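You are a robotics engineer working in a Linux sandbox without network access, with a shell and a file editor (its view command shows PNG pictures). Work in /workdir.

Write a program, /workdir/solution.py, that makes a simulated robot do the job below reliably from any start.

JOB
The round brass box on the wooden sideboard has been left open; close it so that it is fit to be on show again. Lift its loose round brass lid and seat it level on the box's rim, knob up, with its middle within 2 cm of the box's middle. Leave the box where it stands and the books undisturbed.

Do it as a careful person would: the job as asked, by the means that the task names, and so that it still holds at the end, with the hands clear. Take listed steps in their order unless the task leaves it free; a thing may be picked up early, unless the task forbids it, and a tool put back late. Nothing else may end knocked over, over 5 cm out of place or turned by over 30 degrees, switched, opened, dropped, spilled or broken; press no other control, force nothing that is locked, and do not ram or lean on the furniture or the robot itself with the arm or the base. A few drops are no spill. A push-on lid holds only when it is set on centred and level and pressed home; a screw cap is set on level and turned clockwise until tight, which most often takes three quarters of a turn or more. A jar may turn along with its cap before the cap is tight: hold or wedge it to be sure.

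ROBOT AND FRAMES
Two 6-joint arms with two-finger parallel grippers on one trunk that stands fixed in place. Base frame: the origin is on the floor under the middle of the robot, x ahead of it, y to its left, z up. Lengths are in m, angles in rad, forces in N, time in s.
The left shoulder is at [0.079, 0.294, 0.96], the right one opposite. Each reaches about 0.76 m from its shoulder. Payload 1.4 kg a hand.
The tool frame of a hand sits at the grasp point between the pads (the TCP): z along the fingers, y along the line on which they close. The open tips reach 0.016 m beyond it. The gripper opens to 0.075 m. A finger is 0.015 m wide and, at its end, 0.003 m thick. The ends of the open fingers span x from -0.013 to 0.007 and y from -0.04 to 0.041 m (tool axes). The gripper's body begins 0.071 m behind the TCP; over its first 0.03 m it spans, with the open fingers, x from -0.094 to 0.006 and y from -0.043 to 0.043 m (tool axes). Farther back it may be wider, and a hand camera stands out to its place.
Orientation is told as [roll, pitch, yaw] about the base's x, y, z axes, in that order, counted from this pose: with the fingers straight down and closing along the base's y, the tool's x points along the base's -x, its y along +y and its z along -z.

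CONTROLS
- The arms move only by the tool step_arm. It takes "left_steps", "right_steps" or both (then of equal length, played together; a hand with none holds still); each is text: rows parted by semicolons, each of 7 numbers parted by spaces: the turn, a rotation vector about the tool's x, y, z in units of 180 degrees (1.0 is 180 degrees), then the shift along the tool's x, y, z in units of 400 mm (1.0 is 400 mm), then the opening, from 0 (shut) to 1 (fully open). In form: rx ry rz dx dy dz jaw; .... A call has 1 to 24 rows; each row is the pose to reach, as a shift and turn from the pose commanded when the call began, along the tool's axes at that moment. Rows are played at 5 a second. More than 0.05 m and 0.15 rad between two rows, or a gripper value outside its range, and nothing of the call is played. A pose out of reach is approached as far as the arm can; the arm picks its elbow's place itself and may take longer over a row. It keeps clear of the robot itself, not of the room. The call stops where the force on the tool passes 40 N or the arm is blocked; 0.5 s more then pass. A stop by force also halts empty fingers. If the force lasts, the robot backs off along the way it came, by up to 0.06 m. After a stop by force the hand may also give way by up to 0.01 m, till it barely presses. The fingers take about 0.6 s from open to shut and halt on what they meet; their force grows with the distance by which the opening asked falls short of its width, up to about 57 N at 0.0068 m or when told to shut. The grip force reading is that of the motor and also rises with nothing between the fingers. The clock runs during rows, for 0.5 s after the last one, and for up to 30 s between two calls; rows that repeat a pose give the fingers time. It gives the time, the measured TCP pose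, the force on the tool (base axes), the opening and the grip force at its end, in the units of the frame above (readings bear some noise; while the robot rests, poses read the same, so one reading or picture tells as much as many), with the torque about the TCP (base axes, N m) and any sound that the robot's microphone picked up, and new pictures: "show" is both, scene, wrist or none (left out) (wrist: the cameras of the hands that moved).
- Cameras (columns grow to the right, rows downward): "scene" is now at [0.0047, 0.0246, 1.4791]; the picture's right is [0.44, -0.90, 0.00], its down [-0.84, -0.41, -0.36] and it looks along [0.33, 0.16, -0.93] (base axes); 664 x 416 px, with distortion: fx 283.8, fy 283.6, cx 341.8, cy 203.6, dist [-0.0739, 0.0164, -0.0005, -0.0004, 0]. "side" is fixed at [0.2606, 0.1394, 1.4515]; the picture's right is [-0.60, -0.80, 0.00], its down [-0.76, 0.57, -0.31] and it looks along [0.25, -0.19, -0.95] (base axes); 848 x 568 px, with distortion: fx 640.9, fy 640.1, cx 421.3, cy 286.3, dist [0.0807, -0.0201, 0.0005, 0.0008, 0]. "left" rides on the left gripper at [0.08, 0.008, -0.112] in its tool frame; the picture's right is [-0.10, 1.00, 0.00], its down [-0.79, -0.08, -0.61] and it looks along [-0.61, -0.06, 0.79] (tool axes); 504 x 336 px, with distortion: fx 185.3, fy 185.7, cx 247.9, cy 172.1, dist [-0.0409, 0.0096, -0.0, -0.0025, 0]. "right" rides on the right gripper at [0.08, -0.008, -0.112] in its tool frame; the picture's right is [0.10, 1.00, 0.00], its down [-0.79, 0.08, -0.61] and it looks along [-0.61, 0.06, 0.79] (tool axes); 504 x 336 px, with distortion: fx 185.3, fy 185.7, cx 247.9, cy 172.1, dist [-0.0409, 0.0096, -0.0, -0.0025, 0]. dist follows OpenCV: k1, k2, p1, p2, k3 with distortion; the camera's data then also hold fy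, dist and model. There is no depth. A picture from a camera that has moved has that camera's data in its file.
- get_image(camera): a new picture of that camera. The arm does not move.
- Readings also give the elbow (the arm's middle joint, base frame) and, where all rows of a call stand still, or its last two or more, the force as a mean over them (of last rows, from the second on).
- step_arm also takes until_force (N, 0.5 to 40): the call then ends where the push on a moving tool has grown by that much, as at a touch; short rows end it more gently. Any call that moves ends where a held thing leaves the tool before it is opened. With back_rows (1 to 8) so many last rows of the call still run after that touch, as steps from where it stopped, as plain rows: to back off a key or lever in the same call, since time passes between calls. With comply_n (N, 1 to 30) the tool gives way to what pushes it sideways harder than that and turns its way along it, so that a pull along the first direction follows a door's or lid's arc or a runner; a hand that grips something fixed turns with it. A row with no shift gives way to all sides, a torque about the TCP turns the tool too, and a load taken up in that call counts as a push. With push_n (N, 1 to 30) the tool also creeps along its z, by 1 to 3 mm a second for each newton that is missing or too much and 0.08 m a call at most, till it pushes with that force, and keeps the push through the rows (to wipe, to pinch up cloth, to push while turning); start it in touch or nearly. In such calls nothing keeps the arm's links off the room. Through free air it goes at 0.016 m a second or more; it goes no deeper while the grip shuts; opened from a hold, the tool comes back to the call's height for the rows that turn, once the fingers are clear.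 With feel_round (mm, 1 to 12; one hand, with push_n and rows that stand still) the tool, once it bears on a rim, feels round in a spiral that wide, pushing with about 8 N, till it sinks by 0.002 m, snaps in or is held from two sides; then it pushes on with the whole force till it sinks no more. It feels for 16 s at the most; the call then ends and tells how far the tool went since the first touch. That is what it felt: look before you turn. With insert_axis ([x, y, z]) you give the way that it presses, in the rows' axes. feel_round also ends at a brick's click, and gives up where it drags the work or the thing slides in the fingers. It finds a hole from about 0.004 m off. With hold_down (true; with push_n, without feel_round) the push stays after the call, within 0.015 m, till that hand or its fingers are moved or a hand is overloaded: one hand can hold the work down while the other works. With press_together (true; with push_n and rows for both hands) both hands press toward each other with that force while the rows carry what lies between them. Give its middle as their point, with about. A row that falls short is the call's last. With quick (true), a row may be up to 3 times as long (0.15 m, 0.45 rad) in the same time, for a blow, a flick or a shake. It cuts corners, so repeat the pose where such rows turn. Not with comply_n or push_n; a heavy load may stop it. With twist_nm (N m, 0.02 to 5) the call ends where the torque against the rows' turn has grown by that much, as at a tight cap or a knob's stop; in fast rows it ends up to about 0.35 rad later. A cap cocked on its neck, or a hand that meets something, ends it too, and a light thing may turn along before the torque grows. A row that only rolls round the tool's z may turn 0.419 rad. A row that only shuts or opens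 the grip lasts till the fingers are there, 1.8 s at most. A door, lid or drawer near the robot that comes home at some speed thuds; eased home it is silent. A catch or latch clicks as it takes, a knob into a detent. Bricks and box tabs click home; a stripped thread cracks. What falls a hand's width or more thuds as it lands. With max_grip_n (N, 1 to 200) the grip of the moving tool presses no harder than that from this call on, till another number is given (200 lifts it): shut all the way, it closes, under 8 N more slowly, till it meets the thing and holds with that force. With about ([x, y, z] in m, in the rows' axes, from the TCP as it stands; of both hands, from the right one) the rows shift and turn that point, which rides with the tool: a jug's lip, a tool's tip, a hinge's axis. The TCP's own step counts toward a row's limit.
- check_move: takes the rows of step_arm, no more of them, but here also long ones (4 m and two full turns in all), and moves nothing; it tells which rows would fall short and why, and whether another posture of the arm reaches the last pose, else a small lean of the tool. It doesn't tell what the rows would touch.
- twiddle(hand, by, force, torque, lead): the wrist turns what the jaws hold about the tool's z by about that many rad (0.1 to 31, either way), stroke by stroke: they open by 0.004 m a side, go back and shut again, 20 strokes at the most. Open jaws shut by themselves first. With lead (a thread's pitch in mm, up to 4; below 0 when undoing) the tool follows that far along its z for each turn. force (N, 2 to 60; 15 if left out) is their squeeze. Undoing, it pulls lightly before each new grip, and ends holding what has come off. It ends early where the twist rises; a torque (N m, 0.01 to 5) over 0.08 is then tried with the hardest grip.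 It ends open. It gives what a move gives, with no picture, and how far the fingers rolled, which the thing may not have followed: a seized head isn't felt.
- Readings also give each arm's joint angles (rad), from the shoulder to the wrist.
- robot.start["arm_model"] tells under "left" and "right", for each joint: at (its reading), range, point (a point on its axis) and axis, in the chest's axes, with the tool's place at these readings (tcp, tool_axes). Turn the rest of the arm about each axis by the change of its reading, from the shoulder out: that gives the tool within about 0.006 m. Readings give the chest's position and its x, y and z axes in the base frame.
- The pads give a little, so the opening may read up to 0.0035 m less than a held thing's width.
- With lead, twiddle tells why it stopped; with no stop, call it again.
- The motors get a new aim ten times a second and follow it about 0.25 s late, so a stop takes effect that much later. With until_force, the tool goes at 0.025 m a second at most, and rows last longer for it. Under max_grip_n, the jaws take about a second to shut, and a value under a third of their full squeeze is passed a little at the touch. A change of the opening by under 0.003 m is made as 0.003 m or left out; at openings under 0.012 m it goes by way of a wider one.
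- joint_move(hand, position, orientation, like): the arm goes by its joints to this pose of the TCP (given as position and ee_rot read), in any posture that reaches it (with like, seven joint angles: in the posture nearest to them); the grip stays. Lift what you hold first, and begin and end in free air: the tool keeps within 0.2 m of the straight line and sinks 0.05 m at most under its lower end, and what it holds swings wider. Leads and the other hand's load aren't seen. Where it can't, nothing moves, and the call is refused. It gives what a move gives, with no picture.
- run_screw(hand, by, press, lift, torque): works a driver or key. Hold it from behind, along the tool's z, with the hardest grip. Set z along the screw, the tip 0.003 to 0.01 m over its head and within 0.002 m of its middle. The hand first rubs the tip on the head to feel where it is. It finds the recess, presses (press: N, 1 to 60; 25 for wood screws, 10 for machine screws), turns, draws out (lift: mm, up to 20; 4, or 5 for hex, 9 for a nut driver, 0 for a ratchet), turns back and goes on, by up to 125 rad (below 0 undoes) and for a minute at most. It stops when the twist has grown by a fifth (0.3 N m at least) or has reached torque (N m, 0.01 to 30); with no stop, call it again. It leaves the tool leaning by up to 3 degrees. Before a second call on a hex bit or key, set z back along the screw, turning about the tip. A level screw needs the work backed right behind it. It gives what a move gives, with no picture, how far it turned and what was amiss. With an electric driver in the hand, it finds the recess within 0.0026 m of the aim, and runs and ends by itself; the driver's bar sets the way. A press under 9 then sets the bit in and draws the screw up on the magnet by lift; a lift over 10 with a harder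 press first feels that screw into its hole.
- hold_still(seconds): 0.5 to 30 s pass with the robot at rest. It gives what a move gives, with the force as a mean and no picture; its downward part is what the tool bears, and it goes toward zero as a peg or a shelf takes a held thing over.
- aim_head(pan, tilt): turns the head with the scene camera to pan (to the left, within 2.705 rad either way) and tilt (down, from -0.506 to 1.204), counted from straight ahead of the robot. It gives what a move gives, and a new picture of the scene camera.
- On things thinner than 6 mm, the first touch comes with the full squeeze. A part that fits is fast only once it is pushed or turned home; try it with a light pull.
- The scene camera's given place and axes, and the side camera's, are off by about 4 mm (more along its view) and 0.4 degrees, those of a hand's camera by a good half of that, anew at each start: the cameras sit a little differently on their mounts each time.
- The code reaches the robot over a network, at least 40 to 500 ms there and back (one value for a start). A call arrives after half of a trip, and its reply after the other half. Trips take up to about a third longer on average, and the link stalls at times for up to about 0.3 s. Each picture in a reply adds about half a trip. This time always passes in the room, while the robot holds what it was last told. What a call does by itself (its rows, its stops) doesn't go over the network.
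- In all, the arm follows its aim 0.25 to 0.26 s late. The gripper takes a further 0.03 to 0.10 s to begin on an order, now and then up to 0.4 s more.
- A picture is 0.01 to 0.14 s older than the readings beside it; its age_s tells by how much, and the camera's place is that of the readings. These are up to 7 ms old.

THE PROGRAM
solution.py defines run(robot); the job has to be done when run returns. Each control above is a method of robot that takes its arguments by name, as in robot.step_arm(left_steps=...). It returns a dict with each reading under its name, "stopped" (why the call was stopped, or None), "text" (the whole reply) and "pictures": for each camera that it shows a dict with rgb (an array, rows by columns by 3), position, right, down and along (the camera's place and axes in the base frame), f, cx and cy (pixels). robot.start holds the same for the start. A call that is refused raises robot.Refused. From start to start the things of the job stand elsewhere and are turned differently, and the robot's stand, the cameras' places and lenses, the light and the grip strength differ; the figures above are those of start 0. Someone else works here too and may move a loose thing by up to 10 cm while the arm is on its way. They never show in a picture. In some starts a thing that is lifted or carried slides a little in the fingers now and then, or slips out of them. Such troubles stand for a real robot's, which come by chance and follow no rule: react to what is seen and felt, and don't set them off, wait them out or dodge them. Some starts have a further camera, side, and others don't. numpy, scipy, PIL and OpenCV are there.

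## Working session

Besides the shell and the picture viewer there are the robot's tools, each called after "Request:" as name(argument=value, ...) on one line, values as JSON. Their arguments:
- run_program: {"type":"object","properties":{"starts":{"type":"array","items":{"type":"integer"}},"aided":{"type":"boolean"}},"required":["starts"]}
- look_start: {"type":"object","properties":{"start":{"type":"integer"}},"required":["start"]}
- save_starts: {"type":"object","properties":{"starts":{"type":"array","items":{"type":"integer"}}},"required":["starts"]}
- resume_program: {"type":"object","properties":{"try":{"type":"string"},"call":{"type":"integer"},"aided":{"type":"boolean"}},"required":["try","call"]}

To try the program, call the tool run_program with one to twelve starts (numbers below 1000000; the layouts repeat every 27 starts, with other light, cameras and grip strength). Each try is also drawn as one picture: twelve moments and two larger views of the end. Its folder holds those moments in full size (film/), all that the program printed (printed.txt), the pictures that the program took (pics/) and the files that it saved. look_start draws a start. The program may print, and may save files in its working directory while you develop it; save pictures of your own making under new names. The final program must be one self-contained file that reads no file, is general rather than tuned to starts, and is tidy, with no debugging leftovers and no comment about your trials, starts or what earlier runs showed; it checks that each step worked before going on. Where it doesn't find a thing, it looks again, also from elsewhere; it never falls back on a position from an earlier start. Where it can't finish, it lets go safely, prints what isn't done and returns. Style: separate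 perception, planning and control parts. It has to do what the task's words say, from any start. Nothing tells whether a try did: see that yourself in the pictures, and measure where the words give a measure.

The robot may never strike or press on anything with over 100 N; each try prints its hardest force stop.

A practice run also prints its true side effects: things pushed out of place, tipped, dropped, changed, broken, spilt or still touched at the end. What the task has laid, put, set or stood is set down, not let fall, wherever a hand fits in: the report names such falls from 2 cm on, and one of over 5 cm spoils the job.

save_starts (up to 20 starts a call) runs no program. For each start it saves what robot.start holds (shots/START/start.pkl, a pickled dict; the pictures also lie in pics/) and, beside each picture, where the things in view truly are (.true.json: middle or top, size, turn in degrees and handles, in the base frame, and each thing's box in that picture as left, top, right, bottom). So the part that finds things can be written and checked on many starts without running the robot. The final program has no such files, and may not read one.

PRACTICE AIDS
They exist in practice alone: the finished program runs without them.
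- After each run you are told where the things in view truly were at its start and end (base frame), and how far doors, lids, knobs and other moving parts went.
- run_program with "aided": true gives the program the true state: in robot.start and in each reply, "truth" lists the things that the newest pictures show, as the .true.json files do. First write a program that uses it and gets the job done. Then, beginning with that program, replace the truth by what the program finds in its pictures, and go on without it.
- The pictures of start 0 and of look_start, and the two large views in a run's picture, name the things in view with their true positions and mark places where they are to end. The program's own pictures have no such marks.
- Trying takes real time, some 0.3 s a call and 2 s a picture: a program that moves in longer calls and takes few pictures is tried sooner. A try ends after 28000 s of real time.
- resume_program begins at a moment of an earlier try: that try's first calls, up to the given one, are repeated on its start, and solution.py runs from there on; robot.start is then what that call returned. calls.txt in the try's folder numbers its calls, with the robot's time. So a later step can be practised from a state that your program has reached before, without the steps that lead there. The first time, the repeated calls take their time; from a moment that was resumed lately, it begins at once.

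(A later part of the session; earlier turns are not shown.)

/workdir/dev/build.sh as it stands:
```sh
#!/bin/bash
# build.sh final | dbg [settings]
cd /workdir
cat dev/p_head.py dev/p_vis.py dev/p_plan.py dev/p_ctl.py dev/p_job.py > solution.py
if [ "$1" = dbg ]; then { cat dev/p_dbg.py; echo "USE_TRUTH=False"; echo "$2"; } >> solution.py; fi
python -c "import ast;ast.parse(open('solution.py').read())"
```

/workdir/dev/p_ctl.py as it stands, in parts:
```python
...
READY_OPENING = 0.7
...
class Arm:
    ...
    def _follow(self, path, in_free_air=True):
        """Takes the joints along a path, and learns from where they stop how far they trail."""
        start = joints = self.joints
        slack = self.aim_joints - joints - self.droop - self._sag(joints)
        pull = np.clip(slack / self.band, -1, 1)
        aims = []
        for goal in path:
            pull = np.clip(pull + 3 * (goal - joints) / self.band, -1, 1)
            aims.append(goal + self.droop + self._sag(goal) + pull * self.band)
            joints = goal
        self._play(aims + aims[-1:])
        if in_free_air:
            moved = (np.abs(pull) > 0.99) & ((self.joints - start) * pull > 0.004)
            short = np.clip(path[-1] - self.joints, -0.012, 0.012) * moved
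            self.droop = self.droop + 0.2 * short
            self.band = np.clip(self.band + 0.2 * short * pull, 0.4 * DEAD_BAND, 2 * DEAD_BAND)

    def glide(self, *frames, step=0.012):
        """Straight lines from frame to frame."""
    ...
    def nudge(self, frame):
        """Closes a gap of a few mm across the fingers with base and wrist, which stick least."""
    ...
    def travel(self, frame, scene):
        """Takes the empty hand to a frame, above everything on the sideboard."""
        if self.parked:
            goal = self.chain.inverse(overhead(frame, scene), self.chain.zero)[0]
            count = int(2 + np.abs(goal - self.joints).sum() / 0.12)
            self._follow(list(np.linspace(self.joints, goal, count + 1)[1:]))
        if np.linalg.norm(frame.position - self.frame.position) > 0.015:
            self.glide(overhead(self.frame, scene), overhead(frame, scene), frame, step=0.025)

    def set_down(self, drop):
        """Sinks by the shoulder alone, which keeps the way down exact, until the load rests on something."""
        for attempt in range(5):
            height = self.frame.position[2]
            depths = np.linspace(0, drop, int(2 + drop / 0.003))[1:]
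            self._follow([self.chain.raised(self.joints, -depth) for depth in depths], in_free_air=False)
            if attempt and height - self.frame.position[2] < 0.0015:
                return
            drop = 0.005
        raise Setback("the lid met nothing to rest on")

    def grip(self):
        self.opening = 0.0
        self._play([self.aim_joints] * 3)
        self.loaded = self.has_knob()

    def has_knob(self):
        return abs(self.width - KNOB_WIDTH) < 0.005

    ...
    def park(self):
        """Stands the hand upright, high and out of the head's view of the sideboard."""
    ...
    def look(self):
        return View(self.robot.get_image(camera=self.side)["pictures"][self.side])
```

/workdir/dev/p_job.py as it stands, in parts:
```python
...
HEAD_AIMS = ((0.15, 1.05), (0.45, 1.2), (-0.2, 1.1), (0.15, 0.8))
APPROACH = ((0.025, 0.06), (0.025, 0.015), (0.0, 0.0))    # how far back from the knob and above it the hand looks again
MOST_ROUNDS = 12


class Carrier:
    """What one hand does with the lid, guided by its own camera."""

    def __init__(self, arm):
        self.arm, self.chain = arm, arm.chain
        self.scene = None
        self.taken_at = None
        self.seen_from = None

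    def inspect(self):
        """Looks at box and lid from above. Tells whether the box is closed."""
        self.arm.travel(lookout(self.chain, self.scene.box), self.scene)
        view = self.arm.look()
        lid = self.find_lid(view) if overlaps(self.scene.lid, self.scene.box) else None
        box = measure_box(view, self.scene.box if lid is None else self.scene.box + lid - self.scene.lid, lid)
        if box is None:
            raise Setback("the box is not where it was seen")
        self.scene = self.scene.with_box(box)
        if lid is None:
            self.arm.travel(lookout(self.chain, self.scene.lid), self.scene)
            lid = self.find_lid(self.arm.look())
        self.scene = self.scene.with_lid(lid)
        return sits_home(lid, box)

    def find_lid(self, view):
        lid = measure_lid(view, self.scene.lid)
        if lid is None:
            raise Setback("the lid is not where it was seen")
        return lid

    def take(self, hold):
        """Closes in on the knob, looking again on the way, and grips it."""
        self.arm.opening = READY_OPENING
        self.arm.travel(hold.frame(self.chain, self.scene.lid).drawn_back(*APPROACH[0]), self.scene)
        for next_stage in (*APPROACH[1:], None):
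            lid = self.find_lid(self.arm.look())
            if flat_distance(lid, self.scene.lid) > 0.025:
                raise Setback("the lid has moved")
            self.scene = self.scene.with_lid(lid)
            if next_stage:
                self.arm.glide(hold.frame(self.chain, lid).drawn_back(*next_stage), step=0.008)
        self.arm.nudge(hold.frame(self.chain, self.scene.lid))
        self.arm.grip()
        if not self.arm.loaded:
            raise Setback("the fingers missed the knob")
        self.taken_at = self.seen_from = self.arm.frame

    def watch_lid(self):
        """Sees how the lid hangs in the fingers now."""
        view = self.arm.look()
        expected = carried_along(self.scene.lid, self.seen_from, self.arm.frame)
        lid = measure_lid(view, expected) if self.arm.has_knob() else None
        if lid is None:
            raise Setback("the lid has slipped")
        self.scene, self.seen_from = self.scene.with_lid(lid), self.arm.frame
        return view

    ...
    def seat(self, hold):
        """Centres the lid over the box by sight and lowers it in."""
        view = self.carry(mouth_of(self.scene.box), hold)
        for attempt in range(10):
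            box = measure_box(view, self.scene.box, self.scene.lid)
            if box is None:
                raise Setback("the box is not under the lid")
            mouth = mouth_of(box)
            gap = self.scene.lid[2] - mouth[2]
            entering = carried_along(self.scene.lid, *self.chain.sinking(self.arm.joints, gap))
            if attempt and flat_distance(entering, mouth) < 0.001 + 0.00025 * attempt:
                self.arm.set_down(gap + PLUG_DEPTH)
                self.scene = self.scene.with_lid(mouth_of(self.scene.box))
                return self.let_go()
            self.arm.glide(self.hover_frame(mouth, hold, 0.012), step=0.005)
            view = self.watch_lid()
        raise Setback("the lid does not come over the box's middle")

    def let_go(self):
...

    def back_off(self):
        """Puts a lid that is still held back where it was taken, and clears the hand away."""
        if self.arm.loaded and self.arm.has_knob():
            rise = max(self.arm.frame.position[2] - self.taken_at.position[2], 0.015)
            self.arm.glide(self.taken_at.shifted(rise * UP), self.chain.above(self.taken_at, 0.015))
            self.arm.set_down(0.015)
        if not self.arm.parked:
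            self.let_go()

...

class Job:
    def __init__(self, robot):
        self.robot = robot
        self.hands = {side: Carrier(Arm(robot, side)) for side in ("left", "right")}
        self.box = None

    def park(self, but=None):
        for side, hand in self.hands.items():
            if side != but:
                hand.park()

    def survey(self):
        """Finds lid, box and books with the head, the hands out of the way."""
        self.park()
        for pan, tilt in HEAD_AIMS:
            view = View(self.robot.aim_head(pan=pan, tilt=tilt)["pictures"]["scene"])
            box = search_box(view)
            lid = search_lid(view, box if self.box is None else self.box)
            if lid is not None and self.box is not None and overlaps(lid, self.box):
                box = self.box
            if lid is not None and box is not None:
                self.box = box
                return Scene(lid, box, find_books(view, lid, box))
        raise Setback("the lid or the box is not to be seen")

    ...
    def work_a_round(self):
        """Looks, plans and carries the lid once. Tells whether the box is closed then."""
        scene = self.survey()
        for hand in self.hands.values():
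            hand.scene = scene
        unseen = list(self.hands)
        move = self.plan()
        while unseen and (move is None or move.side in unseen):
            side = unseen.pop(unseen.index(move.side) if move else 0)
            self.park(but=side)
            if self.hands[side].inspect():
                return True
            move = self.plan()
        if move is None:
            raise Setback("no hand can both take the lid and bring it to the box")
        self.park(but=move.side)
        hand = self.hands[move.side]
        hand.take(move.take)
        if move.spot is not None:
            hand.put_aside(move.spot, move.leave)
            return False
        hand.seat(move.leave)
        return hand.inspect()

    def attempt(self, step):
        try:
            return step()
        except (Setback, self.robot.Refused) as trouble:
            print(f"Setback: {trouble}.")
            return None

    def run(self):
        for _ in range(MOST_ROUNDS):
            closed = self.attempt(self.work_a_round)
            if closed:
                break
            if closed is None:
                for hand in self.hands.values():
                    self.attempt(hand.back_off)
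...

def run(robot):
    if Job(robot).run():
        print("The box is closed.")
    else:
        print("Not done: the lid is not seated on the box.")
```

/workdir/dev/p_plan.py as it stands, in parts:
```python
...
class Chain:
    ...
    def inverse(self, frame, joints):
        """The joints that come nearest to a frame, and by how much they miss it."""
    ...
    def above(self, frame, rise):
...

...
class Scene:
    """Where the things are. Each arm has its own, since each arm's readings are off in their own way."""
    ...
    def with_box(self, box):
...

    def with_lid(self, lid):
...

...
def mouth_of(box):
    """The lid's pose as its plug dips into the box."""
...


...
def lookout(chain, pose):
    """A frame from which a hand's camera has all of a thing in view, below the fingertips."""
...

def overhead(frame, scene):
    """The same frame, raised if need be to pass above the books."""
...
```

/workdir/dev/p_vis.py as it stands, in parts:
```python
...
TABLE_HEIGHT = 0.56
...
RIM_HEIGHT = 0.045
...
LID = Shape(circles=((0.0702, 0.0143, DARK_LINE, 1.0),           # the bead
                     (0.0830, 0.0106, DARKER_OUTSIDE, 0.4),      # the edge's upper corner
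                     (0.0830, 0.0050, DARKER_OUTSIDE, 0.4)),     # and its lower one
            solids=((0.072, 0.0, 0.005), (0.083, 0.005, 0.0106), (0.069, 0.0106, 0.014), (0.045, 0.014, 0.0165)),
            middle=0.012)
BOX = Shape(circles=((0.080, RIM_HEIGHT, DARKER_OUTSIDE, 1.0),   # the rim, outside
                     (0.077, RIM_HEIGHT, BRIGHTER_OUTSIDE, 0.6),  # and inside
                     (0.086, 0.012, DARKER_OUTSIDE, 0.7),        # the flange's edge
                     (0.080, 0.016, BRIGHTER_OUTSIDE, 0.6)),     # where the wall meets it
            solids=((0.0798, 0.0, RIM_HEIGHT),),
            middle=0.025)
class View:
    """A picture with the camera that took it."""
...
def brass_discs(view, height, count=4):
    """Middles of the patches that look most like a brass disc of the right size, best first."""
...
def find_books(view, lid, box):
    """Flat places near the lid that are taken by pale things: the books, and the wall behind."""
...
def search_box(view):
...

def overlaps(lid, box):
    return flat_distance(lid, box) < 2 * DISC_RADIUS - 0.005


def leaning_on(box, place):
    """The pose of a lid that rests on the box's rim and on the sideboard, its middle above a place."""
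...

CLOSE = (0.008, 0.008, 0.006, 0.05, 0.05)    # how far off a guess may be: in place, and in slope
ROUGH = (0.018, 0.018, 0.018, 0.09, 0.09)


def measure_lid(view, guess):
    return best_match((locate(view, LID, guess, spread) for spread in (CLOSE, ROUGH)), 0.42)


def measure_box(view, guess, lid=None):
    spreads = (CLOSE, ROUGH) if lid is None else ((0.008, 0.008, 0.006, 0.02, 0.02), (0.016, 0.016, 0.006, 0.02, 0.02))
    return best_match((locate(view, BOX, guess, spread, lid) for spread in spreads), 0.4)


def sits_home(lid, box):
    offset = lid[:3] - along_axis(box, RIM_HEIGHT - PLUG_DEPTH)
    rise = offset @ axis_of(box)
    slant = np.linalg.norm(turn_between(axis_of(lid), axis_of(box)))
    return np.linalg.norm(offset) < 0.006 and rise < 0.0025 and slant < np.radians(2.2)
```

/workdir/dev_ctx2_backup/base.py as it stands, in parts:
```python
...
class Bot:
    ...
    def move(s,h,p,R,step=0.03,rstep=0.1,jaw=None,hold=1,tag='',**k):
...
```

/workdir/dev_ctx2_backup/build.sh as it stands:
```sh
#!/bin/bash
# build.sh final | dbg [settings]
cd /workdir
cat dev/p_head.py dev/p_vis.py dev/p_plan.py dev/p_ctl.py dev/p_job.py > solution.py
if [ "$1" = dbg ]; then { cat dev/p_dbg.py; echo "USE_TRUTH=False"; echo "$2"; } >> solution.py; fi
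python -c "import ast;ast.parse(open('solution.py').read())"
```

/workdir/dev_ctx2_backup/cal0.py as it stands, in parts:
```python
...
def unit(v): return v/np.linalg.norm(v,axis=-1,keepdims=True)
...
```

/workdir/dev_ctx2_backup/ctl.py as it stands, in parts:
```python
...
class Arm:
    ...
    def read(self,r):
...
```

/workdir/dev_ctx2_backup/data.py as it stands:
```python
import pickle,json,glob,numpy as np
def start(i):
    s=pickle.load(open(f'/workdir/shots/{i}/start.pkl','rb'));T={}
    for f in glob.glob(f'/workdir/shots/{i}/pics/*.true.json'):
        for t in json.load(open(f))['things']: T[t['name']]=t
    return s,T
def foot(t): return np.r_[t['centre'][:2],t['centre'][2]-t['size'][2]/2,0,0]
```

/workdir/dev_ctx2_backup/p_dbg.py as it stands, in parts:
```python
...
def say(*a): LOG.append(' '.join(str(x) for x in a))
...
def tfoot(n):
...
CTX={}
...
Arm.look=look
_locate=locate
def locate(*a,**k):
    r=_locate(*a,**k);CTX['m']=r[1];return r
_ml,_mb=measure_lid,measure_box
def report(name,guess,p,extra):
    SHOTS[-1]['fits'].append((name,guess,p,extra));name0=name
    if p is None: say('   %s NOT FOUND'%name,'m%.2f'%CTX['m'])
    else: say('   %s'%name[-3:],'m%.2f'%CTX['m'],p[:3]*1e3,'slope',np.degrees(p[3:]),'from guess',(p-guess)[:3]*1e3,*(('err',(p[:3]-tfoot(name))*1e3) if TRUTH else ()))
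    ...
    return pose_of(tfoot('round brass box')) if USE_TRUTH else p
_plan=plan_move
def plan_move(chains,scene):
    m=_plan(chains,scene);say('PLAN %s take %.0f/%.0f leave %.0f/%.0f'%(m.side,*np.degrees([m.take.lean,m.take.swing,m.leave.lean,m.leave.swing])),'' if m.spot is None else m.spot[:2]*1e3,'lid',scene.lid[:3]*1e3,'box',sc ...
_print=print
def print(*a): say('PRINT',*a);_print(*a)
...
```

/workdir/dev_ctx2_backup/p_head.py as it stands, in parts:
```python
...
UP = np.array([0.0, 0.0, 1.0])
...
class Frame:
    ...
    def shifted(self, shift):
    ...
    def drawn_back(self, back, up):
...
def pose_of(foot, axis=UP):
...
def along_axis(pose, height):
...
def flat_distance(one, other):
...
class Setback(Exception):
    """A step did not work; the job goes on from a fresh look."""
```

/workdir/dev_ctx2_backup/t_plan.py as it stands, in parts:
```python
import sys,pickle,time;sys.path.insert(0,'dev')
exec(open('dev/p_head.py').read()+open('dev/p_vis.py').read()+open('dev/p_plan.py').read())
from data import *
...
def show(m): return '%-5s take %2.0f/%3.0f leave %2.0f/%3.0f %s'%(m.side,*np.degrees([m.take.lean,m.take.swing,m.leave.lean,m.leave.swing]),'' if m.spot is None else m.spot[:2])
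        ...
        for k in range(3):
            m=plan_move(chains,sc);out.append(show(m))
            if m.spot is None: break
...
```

```bash
cd /workdir; python - <<'E'
def sub(f,a,b):
    s=open(f).read();assert s.count(a)==1,(f,a,s.count(a));open(f,'w').write(s.replace(a,b))
sub('dev/p_vis.py','''def measure_box(view, guess, lid=None):
    spreads = (CLOSE, ROUGH) if lid is None else ((0.008, 0.008, 0.006, 0.02, 0.02), (0.016, 0.016, 0.006, 0.02, 0.02))
    return best_match''','''def measure_box(view, guess, lid=None, spreads=(CLOSE, ROUGH)):
    return best_match''')
sub('dev/p_vis.py','''ROUGH = (0.018, 0.018, 0.018, 0.09, 0.09)
''','''ROUGH = (0.018, 0.018, 0.018, 0.09, 0.09)
SEEN_BEFORE = ((0.008, 0.008, 0.006, 0.02, 0.02), (0.016, 0.016, 0.006, 0.02, 0.02))
''')
sub('dev/p_ctl.py','''        if self.parked:
            goal = self.chain.inverse(overhead(frame, scene), self.chain.zero)[0]
            count = int(2 + np.abs(goal - self.joints).sum() / 0.12)
            self._follow(list(np.linspace(self.joints, goal, count + 1)[1:]))
        if np.linalg.norm(frame.position - self.frame.position) > 0.015:
            self.glide(overhead(self.frame, scene), overhead(frame, scene), frame, step=0.025)
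''','''        if self.parked:
            goal = self.chain.inverse(overhead(frame, scene), self.chain.zero)[0]
            count = int(2 + np.abs(goal - self.joints).sum() / 0.12)
            self._follow(list(np.linspace(self.joints, goal, count + 1)[1:]))
        self.glide(overhead(self.frame, scene), overhead(frame, scene), frame, step=0.025)
''')
sub('dev/p_ctl.py','''            moved = (np.abs(pull) > 0.99) & ((self.joints - start) * pull > 0.004)
            short = np.clip(path[-1] - self.joints, -0.012, 0.012) * moved
''','''            driven = (np.abs(pull) > 0.99) & ((path[-1] - start) * pull > 0.003)
            short = np.clip(path[-1] - self.joints, -0.012, 0.012) * driven
''')
sub('dev/p_ctl.py','''        if self.parked:
            return
        shoulder''','''        shoulder''')
j=open('dev/p_job.py').read()
a=j.index('    def inspect(self):');b=j.index('    def watch_lid')
j=j[:a]+'''    def inspect(self):
        """Looks at box and lid from above. Tells whether the box is closed."""
        self.arm.travel(lookout(self.chain, self.scene.box), self.scene)
        view = self.arm.look()
        guess, lid = self.scene.box, None
        if overlaps(self.scene.lid, guess):
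            lid = self.find_lid(view)
            guess = guess + np.r_[lid[:3] - self.scene.lid[:3], 0.0, 0.0]
        box = measure_box(view, guess, lid)
        if box is None:
            raise Setback("the box is not where it was seen")
        self.scene = self.scene.with_box(box)
        if lid is None:
            self.arm.travel(lookout(self.chain, self.scene.lid), self.scene)
            lid = self.find_lid(self.arm.look())
        self.scene = self.scene.with_lid(lid)
        return sits_home(lid, box)

    def find_lid(self, view):
        lid = measure_lid(view, self.scene.lid)
        if lid is None:
            raise Setback("the lid is not where it was seen")
        return lid

    def aim_at_knob(self, hold):
        """The frame for gripping, by a fresh look."""
        lid = self.find_lid(self.arm.look())
        if flat_distance(lid, self.scene.lid) > 0.025:
            raise Setback("the lid has moved")
        self.scene = self.scene.with_lid(lid)
        return hold.frame(self.chain, lid)

    def take(self, hold):
        """Closes in on the knob, looking again on the way, and grips it."""
        self.arm.opening = READY_OPENING
        self.arm.travel(hold.frame(self.chain, self.scene.lid).drawn_back(0.025, 0.06), self.scene)
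        self.arm.glide(self.aim_at_knob(hold).drawn_back(0.025, 0.015), step=0.008)
        frame = self.aim_at_knob(hold)
        for _ in range(3):
            self.arm.glide(frame, step=0.008)
            frame = self.aim_at_knob(hold)
            if abs((frame.position - self.arm.frame.position) @ frame.rotation[:, 2]) < 0.0025:
                break
        self.arm.nudge(frame)
        self.taken_at = self.seen_from = self.arm.frame
        self.arm.grip()
        if not self.arm.loaded:
            raise Setback("the fingers missed the knob")

'''+j[b:]
j=j.replace('''APPROACH = ((0.025, 0.06), (0.025, 0.015), (0.0, 0.0))    # how far back from the knob and above it the hand looks again
''','')
j=j.replace("box = measure_box(view, self.scene.box, self.scene.lid)\n            if box is None:\n                raise Setback(\"the box is not under","box = measure_box(view, self.scene.box, self.scene.lid, SEEN_BEFORE)\n            if box is None:\n                raise Setback(\"the box is not under")
a=j.index('    def back_off');b=j.index('class Job')
j=j[:a]+'''    def put_back(self):
        rise = max(self.arm.frame.position[2] - self.taken_at.position[2], 0.015)
        self.arm.glide(self.taken_at.shifted(rise * UP), self.chain.above(self.taken_at, 0.015))
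        self.arm.set_down(0.015)

    def withdraw(self):
        """Parks the hand, whatever it was doing. A lid that it still holds goes back where it was taken."""
        if self.arm.parked:
            return
        if self.arm.loaded and self.arm.has_knob():
            self.put_back()
        if self.arm.opening < READY_OPENING:
            self.let_go()
        if self.scene:
            self.arm.glide(overhead(self.arm.frame, self.scene), step=0.025)
        self.arm.park()


'''+j[b:]
j=j.replace('''    def park(self, but=None):
        for side, hand in self.hands.items():
            if side != but:
                hand.park()''','''    def withdraw(self, but=None):
        for side, hand in self.hands.items():
            if side != but:
                hand.withdraw()''').replace('self.park(','self.withdraw(')
a=j.index('    def attempt');b=j.index('def run(robot)')
j=j[:a]+'''    def attempt(self, step):
        try:
            return step()
        except (Setback, self.robot.Refused) as trouble:
            print(f"Setback: {trouble}.")
            return False

    def run(self):
        closed = any(self.attempt(self.work_a_round) for _ in range(MOST_ROUNDS))
        self.attempt(self.withdraw)
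        return closed


'''+j[b:]
open('dev/p_job.py','w').write(j)
sub('dev/p_dbg.py','''def plan_move(chains,scene):
    m=_plan(chains,scene);say(''','''def plan_move(chains,scenes):
    m=_plan(chains,scenes)
    if m is None: say('PLAN none');return m
    scene=scenes[m.side];say(''')
sub('dev/p_dbg.py','''_print=print''','''_sl=search_lid
def search_lid(view,box):
    p=_sl(view,box);say('SURVEY lid',None if p is None else (p[:3]*1e3,np.degrees(p[3:])),*(('true',tfoot('brass lid')*1e3,TRUTH['brass lid']['tilt']) if TRUTH else ()));return p
_bm=best_match
def best_match(ms,least):
    ms=list(ms);CTX['m']=max([m[1] for m in ms],default=0);return _bm(ms,least)
_print=print''')
sub('dev/p_dbg.py','''_locate=locate
def locate(*a,**k):
    r=_locate(*a,**k);CTX['m']=r[1];return r
''','')
s=open('dev/t_plan.py').read()
s=s.replace("m=plan_move(chains,sc);out.append(show(m))","m=plan_move(chains,dict(left=sc,right=sc))\n            if m is None: out.append('NONE');break\n            out.append(show(m))")
open('dev/t_plan.py','w').write(s)
E
python dev/t_plan.py
cat > dev/t_survey.py <<'E'
import sys,pickle,time;sys.path.insert(0,'dev')
from lib import *
from data import *
items=[]
for s in (3,5,6,8,13,14,17,18,19,23,24,25):
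    r=pickle.load(open(f'runs/010_start{s}/survey.pkl','rb'));items.append((s,r,{t['name']:t for t in r['truth']}))
_bm=best_match
def best_match(ms,least):
    global M
    ms=list(ms);p=_bm(ms,least);b=max(ms,key=lambda m:m[1])
    M=(b[1],max([m[1] for m in ms if flat_distance(m[0],b[0])>0.05],default=0));return p
for s,r,T in items:
    v=View(r['pictures']['scene']);t=time.time()
    b=search_box(v);mb=M;l=search_lid(v,b);ml=M
    print(s,'box %.2f/%.2f'%mb,None if b is None else (b-foot(T['round brass box']))[:3]*1e3,'lid %.2f/%.2f'%ml,None if l is None else ((l-foot(T['brass lid']))[:3]*1e3,np.degrees(l[3:])),'%.1fs'%(time.time()-t))
E
python dev/t_survey.py
```

```text
0 right take 30/  0 leave 30/  0  0.1s
1 left  take 36/ 20 leave 36/  0  0.1s
2 right take 54/  0 leave 54/  0  0.2s
3 right take 46/  0 leave 46/  0  0.1s
4 left  take 42/ 10 leave 42/  0  0.1s
5 left  take 54/ 20 leave 54/  0  0.5s
6 left  take 34/  0 leave 34/  0 [0.549 0.126] | v=0.48 | right take 54/  0 leave 54/  0  1.0s
7 right take 50/  0 leave 50/  0  0.1s
8 left  take 48/  0 leave 48/  0  0.1s
9 left  take 30/ 20 leave 30/  0 [0.532 0.078] | v=0.43 | right take 36/  0 leave 36/  0  3.7s
10 left  take 54/ 20 leave 54/  0  0.2s
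11 right take 58/  0 leave 58/  0  0.2s
12 right take 40/  0 leave 40/  0  0.1s
13 right take 52/  0 leave 52/  0  0.2s
14 left  take 30/ 20 leave 30/  0 [0.525 0.094] | v=0.44 | right take 52/  0 leave 52/  0  1.5s
15 left  take 36/ 20 leave 36/  0  0.1s
16 right take 42/  0 leave 42/  0  0.2s
17 left  take 38/ 20 leave 38/  0  0.6s
18 right take 40/  0 leave 40/  0  0.1s
19 left  take 58/ 10 leave 58/  0 [0.518 0.046] | v=0.40 | right take 38/  0 leave 38/  0  3.4s
20 left  take 30/  0 leave 30/  0  0.1s
21 right take 30/  0 leave 30/  0  0.1s
22 left  take 30/  0 leave 30/  0  0.4s
23 right take 56/  0 leave 56/  0  0.2s
24 left  take 30/  0 leave 30/  0  0.4s
25 right take 58/  0 leave 62/  0  0.2s
26 left  take 44/ 20 leave 44/  0  0.5sTraceback (most recent call last):
  File "/workdir/dev/t_survey.py", line 14, in <module>
    b=search_box(v);mb=M;l=search_lid(v,b);ml=M
                       ^
NameError: name 'M' is not defined
```

```bash
cd /workdir; sed -i 's/^for s,r,T in items:/import lib;lib.best_match=best_match\nitems+=[(i,*start(i)) for i in range(0,40,2)]\nfor s,r,T in items:/' dev/t_survey.py; python dev/t_survey.py | sed 's/array//g'; dev/build.sh dbg "MOST_ROUNDS=5"
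```

```text
3 box 0.72/0.49 [-0.1  2.   1.2] lid 0.96/0.69 (([-1.2,  1.6, -0.5]), ([ 0.3, -0.4])) 2.3s
5 box 0.76/0.51 [13.3  7.1  1.5] lid 1.00/0.58 (([10.6,  8.5,  2.2]), ([-0.6, -0.2])) 1.2s
6 box 0.74/0.49 [3.4 2.4 0.8] lid 0.99/0.64 (([ 2.6,  1.4, -1.7]), ([0.8, 0.2])) 2.1s
8 box 0.69/0.50 [ 3.1 -4.9  1.2] lid 1.00/0.64 (([ 0.9, -4.7,  0.9]), ([-0. , -0.2])) 1.7s
13 box 0.72/0.51 [ 5.5 -1.8  1. ] lid 0.97/0.57 (([ 5.3, -2. , -2. ]), ([ 0.5, -0.3])) 2.0s
14 box 0.72/0.50 [10.6  0.6  1. ] lid 0.91/0.60 (([ 8.9,  0.6, -0. ]), ([-0.3, -0.1])) 1.5s
17 box 0.71/0.48 [2.4 1.  1.1] lid 0.80/0.72 (([4.8, 1.7, 0.9]), ([-0.2, -0.6])) 2.1s
18 box 0.68/0.51 [14.6  8.6  1.1] lid 0.95/0.64 (([10.8,  7.8,  2.3]), ([-0.8, -0.5])) 2.3s
19 box 0.74/0.52 [-5.3  1.3  1.1] lid 0.95/0.65 (([-5. ,  1.9,  0.6]), ([-0. , -0.4])) 2.1s
23 box 0.73/0.56 [13.6 -3.1  0.8] lid 0.97/0.55 (([10.6, -1.8,  2.6]), ([-1.2, -0.3])) 2.2s
24 box 0.69/0.50 [-8.6  5.7  0.9] lid 1.00/0.55 (([-8.3,  7. , -1.1]), ([ 0.6, -0.6])) 1.6s
25 box 0.76/0.53 [4.1 9.9 0.7] lid 0.96/0.53 (([ 5.6, 11.1, -0.8]), ([ 0.3, -0.5])) 2.3s
0 box 0.67/0.48 [-4.9 -2.9  1. ] lid 0.98/0.46 (([-4.8, -2.3, -0.2]), ([ 0.1, -0.3])) 1.6s
2 box 0.58/0.47 [-3.3  0.8  0.3] lid 0.98/0.43 (([-0.8,  1.5, -2.6]), ([ 1., -0.])) 1.1s
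4 box 0.49/0.42 None lid 0.99/0.23 (([-14.5,   4.9,  -4.2]), ([1.8, 0.3])) 1.8s
6 box 0.56/0.42 [5.9 3.2 0.2] lid 0.73/0.30 (([2.5, 2.1, 0.9]), ([ 0.7, -0.4])) 1.9s
8 box 0.70/0.50 [ 5.6 -5.2  1.5] lid 1.00/0.59 (([ 2.7, -4.8,  1.6]), ([-0.3, -0.1])) 1.7s
10 box 0.71/0.50 [1.  7.5 1.6] lid 0.99/0.58 (([-1.4,  8.1,  2.7]), ([-0.2, -0.3])) 1.4s
12 box 0.62/0.51 [7.5 6.  0.7] lid 0.99/0.44 (([6.5, 6.4, 1.2]), ([-0.2, -0.3])) 1.1s
14 box 0.71/0.44 [ 9.4 -3.1  1. ] lid 0.78/0.36 (([ 6.3, -3.4,  1.1]), ([ 0.2, -0.2])) 1.4s
16 box 0.55/0.49 [12.2  0.6  0.5] lid 0.99/0.41 (([10. ,  0.3,  0.3]), ([-0.4,  0.1])) 1.1s
18 box 0.61/0.45 [13.5 10.6  0.7] lid 0.81/0.60 (([9.3, 9.7, 2.5]), ([-0.5, -0.2])) 1.5s
20 box 0.81/0.53 [3.4 4.4 1.8] lid 0.99/0.55 (([2.7, 6.2, 1.8]), ([-0.2, -0.2])) 1.9s
22 box 0.66/0.49 [-3.2  2.1  1. ] lid 0.92/0.40 (([-3. ,  3.6,  1. ]), ([ 0.5, -0.2])) 2.3s
24 box 0.51/0.45 None lid 0.85/0.40 (([-10.9,   2.7,  -0.8]), ([ 1. , -0.4])) 2.1s
26 box 0.57/0.52 [-1.6  1.   0.8] lid 0.99/0.44 (([-1.8,  0.4, -1.3]), ([0.6, 0.2])) 2.3s
28 box 0.69/0.48 [-8.5  1.4  0.7] lid 1.00/0.59 (([-8. ,  0.3, -1.9]), ([1. , 0.4])) 2.2s
30 box 0.54/0.44 [13.3  0.9  0.7] lid 0.88/0.43 (([10.2, -0.4,  2.5]), ([-0.2, -0.3])) 2.3s
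32 box 0.74/0.47 [ 3.7 -1.8  1.5] lid 0.84/0.48 (([ 2.1, -1.5,  1.4]), ([-0. ,  0.2])) 2.1s
34 box 0.61/0.52 [10.4  6.7  0.7] lid 0.97/0.30 (([ 8.9,  6.8, -0. ]), ([-0.2, -0.5])) 1.3s
36 box 0.52/0.43 None lid 0.73/0.14 (([ 9.1, -1.6,  0.8]), ([0.1, 0. ])) 2.2s
38 box 0.76/0.46 [8.4 4.7 1.4] lid 0.82/0.58 (([5.3, 5.9, 1.7]), ([-0.8, -0.1])) 1.7s
```

```bash
cd /workdir; python - <<'E'
v=open('dev/p_vis.py').read()
a=v.index('def best_match');b=v.index('def overlaps');c=v.index('CLOSE = (')
helpers=v[b:c]
v=v[:a]+helpers+'''def search(view, known_box):
    """The likeliest lid and box in the head's picture. A box that was seen before may be under the lid by now."""
    def matches(shape, guesses, spread, least):
        found = (locate(view, shape, guess, spread) for guess in guesses)
        return [(pose, match) for pose, match in found if match > least]

    def level_at(shape, height):
        return [pose_of(middle - shape.middle * UP) for middle in brass_discs(view, height + shape.middle)]

    on_rim = level_at(LID, TABLE_HEIGHT + RIM_HEIGHT)
    leaning = [leaning_on(known_box, pose) for pose in on_rim if known_box is not None and overlaps(pose, known_box)]
    lids = matches(LID, level_at(LID, TABLE_HEIGHT) + on_rim + leaning, (0.008, 0.008, 0.005, 0.05, 0.05), 0.55)
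    boxes = matches(BOX, level_at(BOX, TABLE_HEIGHT), (0.008, 0.008, 0.002, 0.01, 0.01), 0.45)
    pairs = [(one + other, lid, box) for lid, one in lids for box, other in boxes if not overlaps(lid, box)]
    if known_box is not None:
        pairs += [(match + 0.5, lid, known_box) for lid, match in lids if overlaps(lid, known_box)]
    return max(pairs, key=lambda pair: pair[0])[1:] if pairs else None


def best_match(matches, least):
    pose, match = max(matches, key=lambda match: match[1])
    return pose if match > least else None


'''+v[c:]
open('dev/p_vis.py','w').write(v)
def sub(f,a,b):
    s=open(f).read();assert s.count(a)==1,(f,a,s.count(a));open(f,'w').write(s.replace(a,b))
sub('dev/p_job.py','''            box = search_box(view)
            lid = search_lid(view, box if self.box is None else self.box)
            if lid is not None and self.box is not None and overlaps(lid, self.box):
                box = self.box
            if lid is not None and box is not None:
                self.box = box
                return Scene(lid, box, find_books(view, lid, box))
''','''            found = search(view, self.box)
            if found:
                lid, self.box = found
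                return Scene(lid, self.box, find_books(view, lid, self.box))
''')
sub('dev/p_dbg.py','''_sl=search_lid
def search_lid(view,box):
    p=_sl(view,box);say('SURVEY lid',None if p is None else (p[:3]*1e3,np.degrees(p[3:])),*(('true',tfoot('brass lid')*1e3,TRUTH['brass lid']['tilt']) if TRUTH else ()));return p''','''_sl=search
def search(view,box):
    p=_sl(view,box);say('SURVEY',*(('none',) if p is None else ('lid',p[0][:3]*1e3,np.degrees(p[0][3:]),'box',p[1][:3]*1e3)),*(('true lid',tfoot('brass lid')*1e3,TRUTH['brass lid']['tilt']) if TRUTH else ()));return p''')
E
cat > dev/t_survey.py <<'E'
import sys,pickle,time;sys.path.insert(0,'dev')
from lib import *
from data import *
items=[]
for s in (3,5,6,8,13,14,17,18,19,23,24,25):
    r=pickle.load(open(f'runs/010_start{s}/survey.pkl','rb'));items.append((s,r,{t['name']:t for t in r['truth']}))
items+=[(i,*start(i)) for i in range(0,40,3)]
for s,r,T in items:
    v=View(r['pictures']['scene']);L,B=foot(T['brass lid']),foot(T['round brass box']);o=[]
    for kb in (None,B):
        f=search(v,kb);o.append(None if f is None else [int(np.linalg.norm((f[0]-L)[:3])*1e3),int(np.linalg.norm((f[1]-B)[:3])*1e3)])
    print(s,o,end='; ')
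E
python dev/t_survey.py; echo
cat > dev/t_capture.py <<'E'
from lib import *
rng=np.random.default_rng(1)
for run in sys.argv[1:]:
  S=pickle.load(open(f'runs/{run}/shots.pkl','rb'));done=set()
  for i,s in enumerate(S):
    if 'inspect' not in s['tag']: continue
    v=View(s['pic'])
    for n,g,p,cover in s['fits']:
        key=(n,s['side'],cover is None)
        if p is None or key in done: continue
        done.add(key);bad=0;worst=0
        for k in range(8):
            d=unit(rng.standard_normal(3))*0.04;e=unit(rng.standard_normal(2))*0.1
            q=measure_lid(v,p+np.r_[d,e]) if 'lid' in n else measure_box(v,p+np.r_[d,e],cover)
            if q is None: bad+=1
            else: worst=max(worst,np.linalg.norm((q-p)[:3]))
        extra=''
        if 'box' in n and cover is None:
            ms=[locate(v,LID,mouth_of(p),sp) for sp in (CLOSE,ROUGH)];extra='LID on empty box %.2f %.2f'%(ms[0][1],ms[1][1])
        print(run,i,n[-3:],'lost',bad,'worst %.1f'%(worst*1e3),extra)
E
python dev/t_capture.py 013_start0 013_start19 013_start21 013_start25
```

```text
3 [[2, 2], [2, 2]]; 5 [[13, 15], [13, 15]]; 6 [[3, 4], [3, 4]]; 8 [[4, 5], [4, 5]]; 13 [[6, 5], [6, 5]]; 14 [[8, 10], [8, 10]]; 17 [[5, 2], [5, 2]]; 18 [[13, 16], [13, 16]]; 19 [[5, 5], [5, 5]]; 23 [[11, 13], [11, 13]]; 24 [[10, 10], [10, 10]]; 25 [[12, 10], [12, 10]]; 0 [[5, 5], [5, 5]]; 3 [[3, 3], [3, 3]]; 6 [[3, 6], [3, 6]]; 9 [[8, 10], [8, 10]]; 12 [[9, 9], [9, 9]]; 15 [None, None]; 18 [[13, 17], [13, 17]]; 21 [[6, 5], [6, 5]]; 24 [[11, 11], [11, 11]]; 27 [[6, 8], [6, 8]]; 30 [[10, 13], [10, 13]]; 33 [[10, 9], [10, 9]]; 36 [[9, 10], [9, 10]]; 39 [[7, 9], [7, 9]]; 
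013_start0 0 box lost 0 worst 37.7 LID on empty box 0.26 0.33
013_start0 1 lid lost 0 worst 0.3 
013_start0 7 box lost 0 worst 36.9 
013_start19 0 lid lost 0 worst 1.2 
013_start21 0 box lost 0 worst 0.1 LID on empty box 0.27 0.39
013_start21 1 lid lost 0 worst 0.2 
013_start21 2 box lost 0 worst 0.7 LID on empty box 0.23 0.35
013_start21 3 lid lost 0 worst 0.4 
013_start21 14 box lost 0 worst 11.0 
013_start25 0 lid lost 0 worst 0.7 
013_start25 1 box lost 0 worst 0.3 LID on empty box 0.23 0.35
013_start25 2 lid lost 0 worst 0.2 
```

```bash
cd /workdir; python - <<'E'
v=open('dev/p_vis.py').read()
a=v.index('CLOSE = (');b=v.index('def sits_home')
v=v[:a]+'''def find_near(view, shape, guess, cover=None):
    """A thing in a hand's picture from above, when the arm's readings may still be off by some centimetres."""
    guesses = guess + 0.022 * np.vstack([np.zeros(5), np.eye(5)[:3], -np.eye(5)[:3]])
    return best_match((locate(view, shape, start, (0.014, 0.014, 0.014, 0.08, 0.08), cover) for start in guesses), 0.5)


def track_lid(view, guess):
    spreads = (0.008, 0.008, 0.006, 0.05, 0.05), (0.016, 0.016, 0.014, 0.12, 0.12)
    return best_match((locate(view, LID, guess, spread) for spread in spreads), 0.42)


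def track_box(view, guess, lid):
    spreads = (0.008, 0.008, 0.006, 0.02, 0.02), (0.016, 0.016, 0.006, 0.02, 0.02)
    return best_match((locate(view, BOX, guess, spread, lid) for spread in spreads), 0.4)


'''+v[b:]
open('dev/p_vis.py','w').write(v)
j=open('dev/p_job.py').read()
a=j.index('    def inspect(self):');b=j.index('    def take(self')
j=j[:a]+'''    def look_down_on(self, pose):
        self.arm.travel(lookout(self.chain, pose), self.scene)
        return self.arm.look()

    def inspect(self):
        """Sees for itself where box and lid are. Tells whether the box is closed."""
        view = self.look_down_on(self.scene.box)
        covered = overlaps(self.scene.lid, self.scene.box)
        lid = find_near(view, LID, self.scene.lid) if covered else None
        box = needed(find_near(view, BOX, self.scene.box, lid), "the box is not where it was seen")
        self.scene = self.scene.with_box(box)
        if not covered:
            lid = find_near(self.look_down_on(self.scene.lid), LID, self.scene.lid)
        self.scene = self.scene.with_lid(needed(lid, "the lid is not where it was seen"))
        return sits_home(lid, box)

    def aim_at_knob(self, hold):
        """The frame for gripping, by a fresh look."""
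        lid = track_lid(self.arm.look(), self.scene.lid)
        if lid is None or flat_distance(lid, self.scene.lid) > 0.025:
            raise Setback("the lid has moved")
        self.scene = self.scene.with_lid(lid)
        return hold.frame(self.chain, lid)

'''+j[b:]
j=j.replace('''        lid = measure_lid(view, expected) if self.arm.has_knob() else None
        if lid is None:
            raise Setback("the lid has slipped")
''','''        lid = needed(track_lid(view, expected) if self.arm.has_knob() else None, "the lid has slipped")
''')
j=j.replace('''            box = measure_box(view, self.scene.box, self.scene.lid, SEEN_BEFORE)
            if box is None:
                raise Setback("the box is not under the lid")
            mouth = mouth_of(box)
''','''            mouth = mouth_of(needed(track_box(view, self.scene.box, self.scene.lid), "the box is not under the lid"))
''')
j=j.replace('''class Carrier:''','''def needed(finding, complaint):
    if finding is None:
        raise Setback(complaint)
    return finding


class Carrier:''')
j=j.replace('''        if move is None:
            raise Setback("no hand can both take the lid and bring it to the box")
        self.withdraw(but=move.side)
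        hand = self.hands[move.side]
''','''        hand = self.hands[needed(move, "no hand can both take the lid and bring it to the box").side]
        self.withdraw(but=move.side)
''')
open('dev/p_job.py','w').write(j)
d=open('dev/p_dbg.py').read()
a=d.index('_ml,_mb=');b=d.index('def report');d=d[:a]+'_fn,_tl,_tb=find_near,track_lid,track_box\n'+d[b:]
a=d.index('def measure_lid');b=d.index('_plan=plan_move')
d=d[:a]+'''def rel(lid,p):
    if p is not None and lid is not None: say('   REL',(lid[:3]-along_axis(p,0.04))*1e3,'slant',np.degrees(lid[3:]-p[3:]))
def find_near(view,shape,guess,cover=None):
    p=_fn(view,shape,guess,cover);report('brass lid' if shape is LID else 'round brass box',guess,p,cover);rel(cover,p);return p
def track_lid(view,guess):
    p=_tl(view,guess);report('brass lid',guess,p,None);return p
def track_box(view,guess,lid):
    p=_tb(view,guess,lid);report('round brass box',guess,p,lid);rel(lid,p);return p
'''+d[b:]
open('dev/p_dbg.py','w').write(d)
s=open('dev/t_capture.py').read()
s=s.replace("q=measure_lid(v,p+np.r_[d,e]) if 'lid' in n else measure_box(v,p+np.r_[d,e],cover)","q=find_near(v,LID if 'lid' in n else BOX,p+np.r_[d,e],cover)").replace("ms=[locate(v,LID,mouth_of(p),sp) for sp in (CLOSE,ROUGH)];extra='LID on empty box %.2f %.2f'%(ms[0][1],ms[1][1])","extra='LID on empty box %s'%(find_near(v,LID,mouth_of(p)),)")
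open('dev/t_capture.py','w').write(s)
E
python dev/t_capture.py 013_start0 013_start21; dev/build.sh dbg "MOST_ROUNDS=5"; python -c "import solution"
```

```text
013_start0 0 box lost 0 worst 0.3 LID on empty box None
013_start0 1 lid lost 0 worst 0.3 
013_start0 7 box lost 0 worst 3.7 
013_start21 0 box lost 0 worst 0.2 LID on empty box None
013_start21 1 lid lost 0 worst 0.4 
013_start21 2 box lost 0 worst 0.3 LID on empty box None
013_start21 3 lid lost 0 worst 0.4 
013_start21 14 box lost 0 worst 1.9 
```

Request:
run_program(starts=[25,19,6,9,11,5], aided=true)

```text
start 25: the program ran to its end; ended at 195 s after 114 calls; force stops 1, the hardest at 40 N; side effects: brass box lid was dropped, not set down; brass lid was let fall 7 cm into its place; picture: runs/014_start25/film.png
truly, at the start (base frame, m): brass lid middle [0.556, 0.154, 0.58], turned -24.0 degrees; round brass box middle [0.709, -0.029, 0.582], turned -62.0 degrees; Paper book middle [0.349, 0.419, 0.626], turned -48.0 degrees; Quiet Rooms book middle [0.384, 0.412, 0.601], turned -39.0 degrees; Ferns book middle [0.345, 0.444, 0.651], turned -43.0 degrees; Stone book middle [0.398, 0.412, 0.574], turned -45.0 degrees; far top sideboard drawer middle [0.401, 0.32, 0.426], slid to 0.0 (shut 0.0, open 0.3)
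truly, at the end (base frame, m): brass lid middle [0.596, 0.18, 0.58], turned -21.0 degrees; round brass box middle [0.708, -0.031, 0.582], turned -62.0 degrees; Ferns book middle [0.345, 0.444, 0.651], turned -43.0 degrees; Paper book middle [0.349, 0.419, 0.626], turned -48.0 degrees; Quiet Rooms book middle [0.384, 0.412, 0.601], turned -39.0 degrees; Stone book middle [0.398, 0.412, 0.574], turned -45.0 degrees; far top sideboard drawer middle [0.401, 0.32, 0.426], slid to 0.0 (shut 0.0, open 0.3)
truly, parts that move: far top sideboard drawer slides from 0 (shut) to 300 (open) mm: 0 at the start, 0 to 0 on the way, 0 at the end; near top sideboard drawer slides from 0 (shut) to 300 (open) mm: 0 at the start, 0 to 0 on the way, 0 at the end; near middle sideboard drawer slides from 0 (shut) to 300 (open) mm: 0 at the start, 0 to 0 on the way, 0 at the end; far middle sideboard drawer slides from 0 (shut) to 300 (open) mm: 0 at the start, 0 to 0 on the way, 0 at the end
Setback: the lid cannot be brought there as it is held.
Setback: the lid cannot be brought there as it is held.
Setback: the box is not under the lid.
Setback: right arm: stopped in row 2 (right hand): the force on the tool passed its limit at 40 N (the readings are from after the stop); the commanded pose is now the measured one.
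Not done: the lid is not seated on the box.

start 19: the program ran to its end; ended at 216 s after 82 calls; force stops 0; side effects: none; picture: runs/014_start19/film.png
truly, at the start (base frame, m): brass lid middle [0.728, 0.176, 0.58], turned -160.0 degrees; round brass box middle [0.658, -0.116, 0.582], turned -70.0 degrees; Ferns book middle [0.409, 0.367, 0.651], turned -43.0 degrees; short blue vase middle [0.143, 0.708, 0.707], turned 45.0 degrees; Paper book middle [0.413, 0.342, 0.626], turned -48.0 degrees; Quiet Rooms book middle [0.448, 0.335, 0.601], turned -39.0 degrees; Stone book middle [0.463, 0.335, 0.574], turned -45.0 degrees; tall blue vase middle [-0.001, 0.663, 0.757], turned 45.0 degrees
truly, at the end (base frame, m): brass lid middle [0.728, 0.176, 0.58], turned -160.0 degrees; round brass box middle [0.658, -0.116, 0.582], turned -70.0 degrees; Ferns book middle [0.409, 0.367, 0.651], turned -43.0 degrees; Paper book middle [0.413, 0.342, 0.626], turned -48.0 degrees; Quiet Rooms book middle [0.448, 0.335, 0.601], turned -39.0 degrees; Stone book middle [0.463, 0.335, 0.574], turned -45.0 degrees; short blue vase middle [0.143, 0.708, 0.707], turned 45.0 degrees
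truly, parts that move: far top sideboard drawer slides from 0 (shut) to 300 (open) mm: 0 at the start, 0 to 0 on the way, 0 at the end; near top sideboard drawer slides from 0 (shut) to 300 (open) mm: 0 at the start, 0 to 0 on the way, 0 at the end
Setback: no hand can both take the lid and bring it to the box.
Setback: no hand can both take the lid and bring it to the box.
Setback: no hand can both take the lid and bring it to the box.
Setback: no hand can both take the lid and bring it to the box.
Setback: no hand can both take the lid and bring it to the box.
Not done: the lid is not seated on the box.

start 6: the program ran to its end; ended at 199 s after 102 calls; force stops 0; side effects: none; picture: runs/014_start6/film.png
truly, at the start (base frame, m): brass lid middle [0.649, 0.156, 0.58], turned -137.0 degrees; round brass box middle [0.711, -0.078, 0.582], turned 131.0 degrees; Quiet Rooms book middle [0.351, 0.378, 0.601], turned -39.0 degrees; Paper book middle [0.315, 0.385, 0.626], turned -48.0 degrees; Ferns book middle [0.312, 0.409, 0.651], turned -43.0 degrees; Stone book middle [0.365, 0.378, 0.574], turned -45.0 degrees; far top sideboard drawer middle [0.437, 0.285, 0.426], slid to 0.0 (shut 0.0, open 0.3)
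truly, at the end (base frame, m): brass lid middle [0.51, 0.133, 0.58], turned -140.0 degrees; round brass box middle [0.711, -0.078, 0.582], turned 131.0 degrees; Ferns book middle [0.312, 0.409, 0.651], turned -43.0 degrees; Paper book middle [0.315, 0.385, 0.626], turned -48.0 degrees; Quiet Rooms book middle [0.351, 0.378, 0.601], turned -39.0 degrees; Stone book middle [0.365, 0.378, 0.574], turned -45.0 degrees
truly, parts that move: far top sideboard drawer slides from 0 (shut) to 300 (open) mm: 0 at the start, 0 to 0 on the way, 0 at the end; near top sideboard drawer slides from 0 (shut) to 300 (open) mm: 0 at the start, 0 to 0 on the way, 0 at the end; near middle sideboard drawer slides from 0 (shut) to 300 (open) mm: 0 at the start, 0 to 0 on the way, 0 at the end; far middle sideboard drawer slides from 0 (shut) to 300 (open) mm: 0 at the start, 0 to 0 on the way, 0 at the end
Setback: the lid has moved.
Setback: the lid has moved.
Setback: the box is not under the lid.
Setback: the lid has moved.
Not done: the lid is not seated on the box.

start 9: the program ran to its end; ended at 102 s after 59 calls; force stops 0; side effects: none; picture: runs/014_start9/film.png
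truly, at the start (base frame, m): brass lid middle [0.572, 0.148, 0.58], turned 45.0 degrees; round brass box middle [0.653, -0.114, 0.582], turned 123.0 degrees; Ferns book middle [0.337, 0.366, 0.651], turned -43.0 degrees; Paper book middle [0.341, 0.341, 0.626], turned -48.0 degrees; Quiet Rooms book middle [0.376, 0.334, 0.601], turned -39.0 degrees; Stone book middle [0.39, 0.334, 0.574], turned -45.0 degrees; far top sideboard drawer middle [0.401, 0.249, 0.426], slid to 0.0 (shut 0.0, open 0.3)
truly, at the end (base frame, m): brass lid middle [0.653, -0.114, 0.62], turned -7.0 degrees; round brass box middle [0.653, -0.114, 0.582], turned 123.0 degrees; Ferns book middle [0.337, 0.366, 0.651], turned -43.0 degrees; Paper book middle [0.341, 0.341, 0.626], turned -48.0 degrees; Quiet Rooms book middle [0.376, 0.334, 0.601], turned -39.0 degrees; Stone book middle [0.39, 0.334, 0.574], turned -45.0 degrees
truly, parts that move: far top sideboard drawer slides from 0 (shut) to 300 (open) mm: 0 at the start, 0 to 0 on the way, 0 at the end; near top sideboard drawer slides from 0 (shut) to 300 (open) mm: 0 at the start, 0 to 0 on the way, 0 at the end; far middle sideboard drawer slides from 0 (shut) to 300 (open) mm: 0 at the start, 0 to 0 on the way, 0 at the end; near middle sideboard drawer slides from 0 (shut) to 300 (open) mm: 0 at the start, 0 to 0 on the way, 0 at the end
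The box is closed.

start 11: the program ran to its end; ended at 244 s after 127 calls; force stops 0; side effects: none; picture: runs/014_start11/film.png
truly, at the start (base frame, m): brass lid middle [0.576, 0.146, 0.58], turned 135.0 degrees; round brass box middle [0.687, -0.034, 0.582], turned 136.0 degrees; Ferns book middle [0.345, 0.373, 0.651], turned -43.0 degrees; Paper book middle [0.349, 0.349, 0.626], turned -48.0 degrees; Quiet Rooms book middle [0.384, 0.341, 0.601], turned -39.0 degrees; Stone book middle [0.398, 0.341, 0.574], turned -45.0 degrees; far top sideboard drawer middle [0.401, 0.249, 0.426], slid to 0.0 (shut 0.0, open 0.3)
truly, at the end (base frame, m): brass lid middle [0.57, 0.153, 0.58], turned 128.0 degrees; round brass box middle [0.685, -0.032, 0.582], turned 136.0 degrees; Ferns book middle [0.345, 0.373, 0.651], turned -43.0 degrees; Paper book middle [0.349, 0.349, 0.626], turned -48.0 degrees; Quiet Rooms book middle [0.384, 0.341, 0.601], turned -39.0 degrees; Stone book middle [0.398, 0.341, 0.574], turned -45.0 degrees
truly, parts that move: far top sideboard drawer slides from 0 (shut) to 300 (open) mm: 0 at the start, 0 to 0 on the way, 0 at the end; near top sideboard drawer slides from 0 (shut) to 300 (open) mm: 0 at the start, 0 to 0 on the way, 0 at the end; far middle sideboard drawer slides from 0 (shut) to 300 (open) mm: 0 at the start, 0 to 0 on the way, 0 at the end; near middle sideboard drawer slides from 0 (shut) to 300 (open) mm: 0 at the start, 0 to 0 on the way, 0 at the end
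Setback: left arm: stopped in row 5 (left hand): the held thing left the tool; the commanded pose is now the measured one.
Setback: the lid has moved.
Setback: left arm: stopped in row 5 (left hand): the held thing left the tool; the commanded pose is now the measured one.
Setback: the lid has slipped.
Setback: the box is not under the lid.
Not done: the lid is not seated on the box.

start 5: the program ran to its end; ended at 205 s after 110 calls; force stops 0; side effects: none; picture: runs/014_start5/film.png
truly, at the start (base frame, m): brass lid middle [0.591, 0.195, 0.58], turned 45.0 degrees; round brass box middle [0.651, -0.05, 0.582], turned -69.0 degrees; Ferns book middle [0.386, 0.414, 0.651], turned -43.0 degrees; Paper book middle [0.39, 0.39, 0.626], turned -48.0 degrees; short blue vase middle [0.108, 0.744, 0.707], turned 45.0 degrees; Quiet Rooms book middle [0.425, 0.382, 0.601], turned -39.0 degrees; Stone book middle [0.439, 0.382, 0.574], turned -45.0 degrees; tall blue vase middle [-0.037, 0.699, 0.757], turned 45.0 degrees
truly, at the end (base frame, m): brass lid middle [0.653, -0.052, 0.62], turned 9.0 degrees; round brass box middle [0.651, -0.05, 0.582], turned -70.0 degrees; Ferns book middle [0.386, 0.414, 0.651], turned -43.0 degrees; Paper book middle [0.39, 0.39, 0.626], turned -48.0 degrees; Quiet Rooms book middle [0.425, 0.382, 0.601], turned -39.0 degrees; Stone book middle [0.439, 0.382, 0.574], turned -45.0 degrees
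truly, parts that move: near top sideboard drawer slides from 0 (shut) to 300 (open) mm: 0 at the start, 0 to 0 on the way, 0 at the end; far top sideboard drawer slides from 0 (shut) to 300 (open) mm: 0 at the start, 0 to 0 on the way, 0 at the end; far middle sideboard drawer slides from 0 (shut) to 300 (open) mm: 0 at the start, 0 to 0 on the way, 0 at the end; near middle sideboard drawer slides from 0 (shut) to 300 (open) mm: 0 at the start, 0 to 0 on the way, 0 at the end
Setback: left arm: stopped in row 4 (left hand): the held thing left the tool; the commanded pose is now the measured one.
Setback: the lid has slipped.
Setback: left arm: stopped in row 6 (left hand): the held thing left the tool; the commanded pose is now the measured one.
The box is closed.
```

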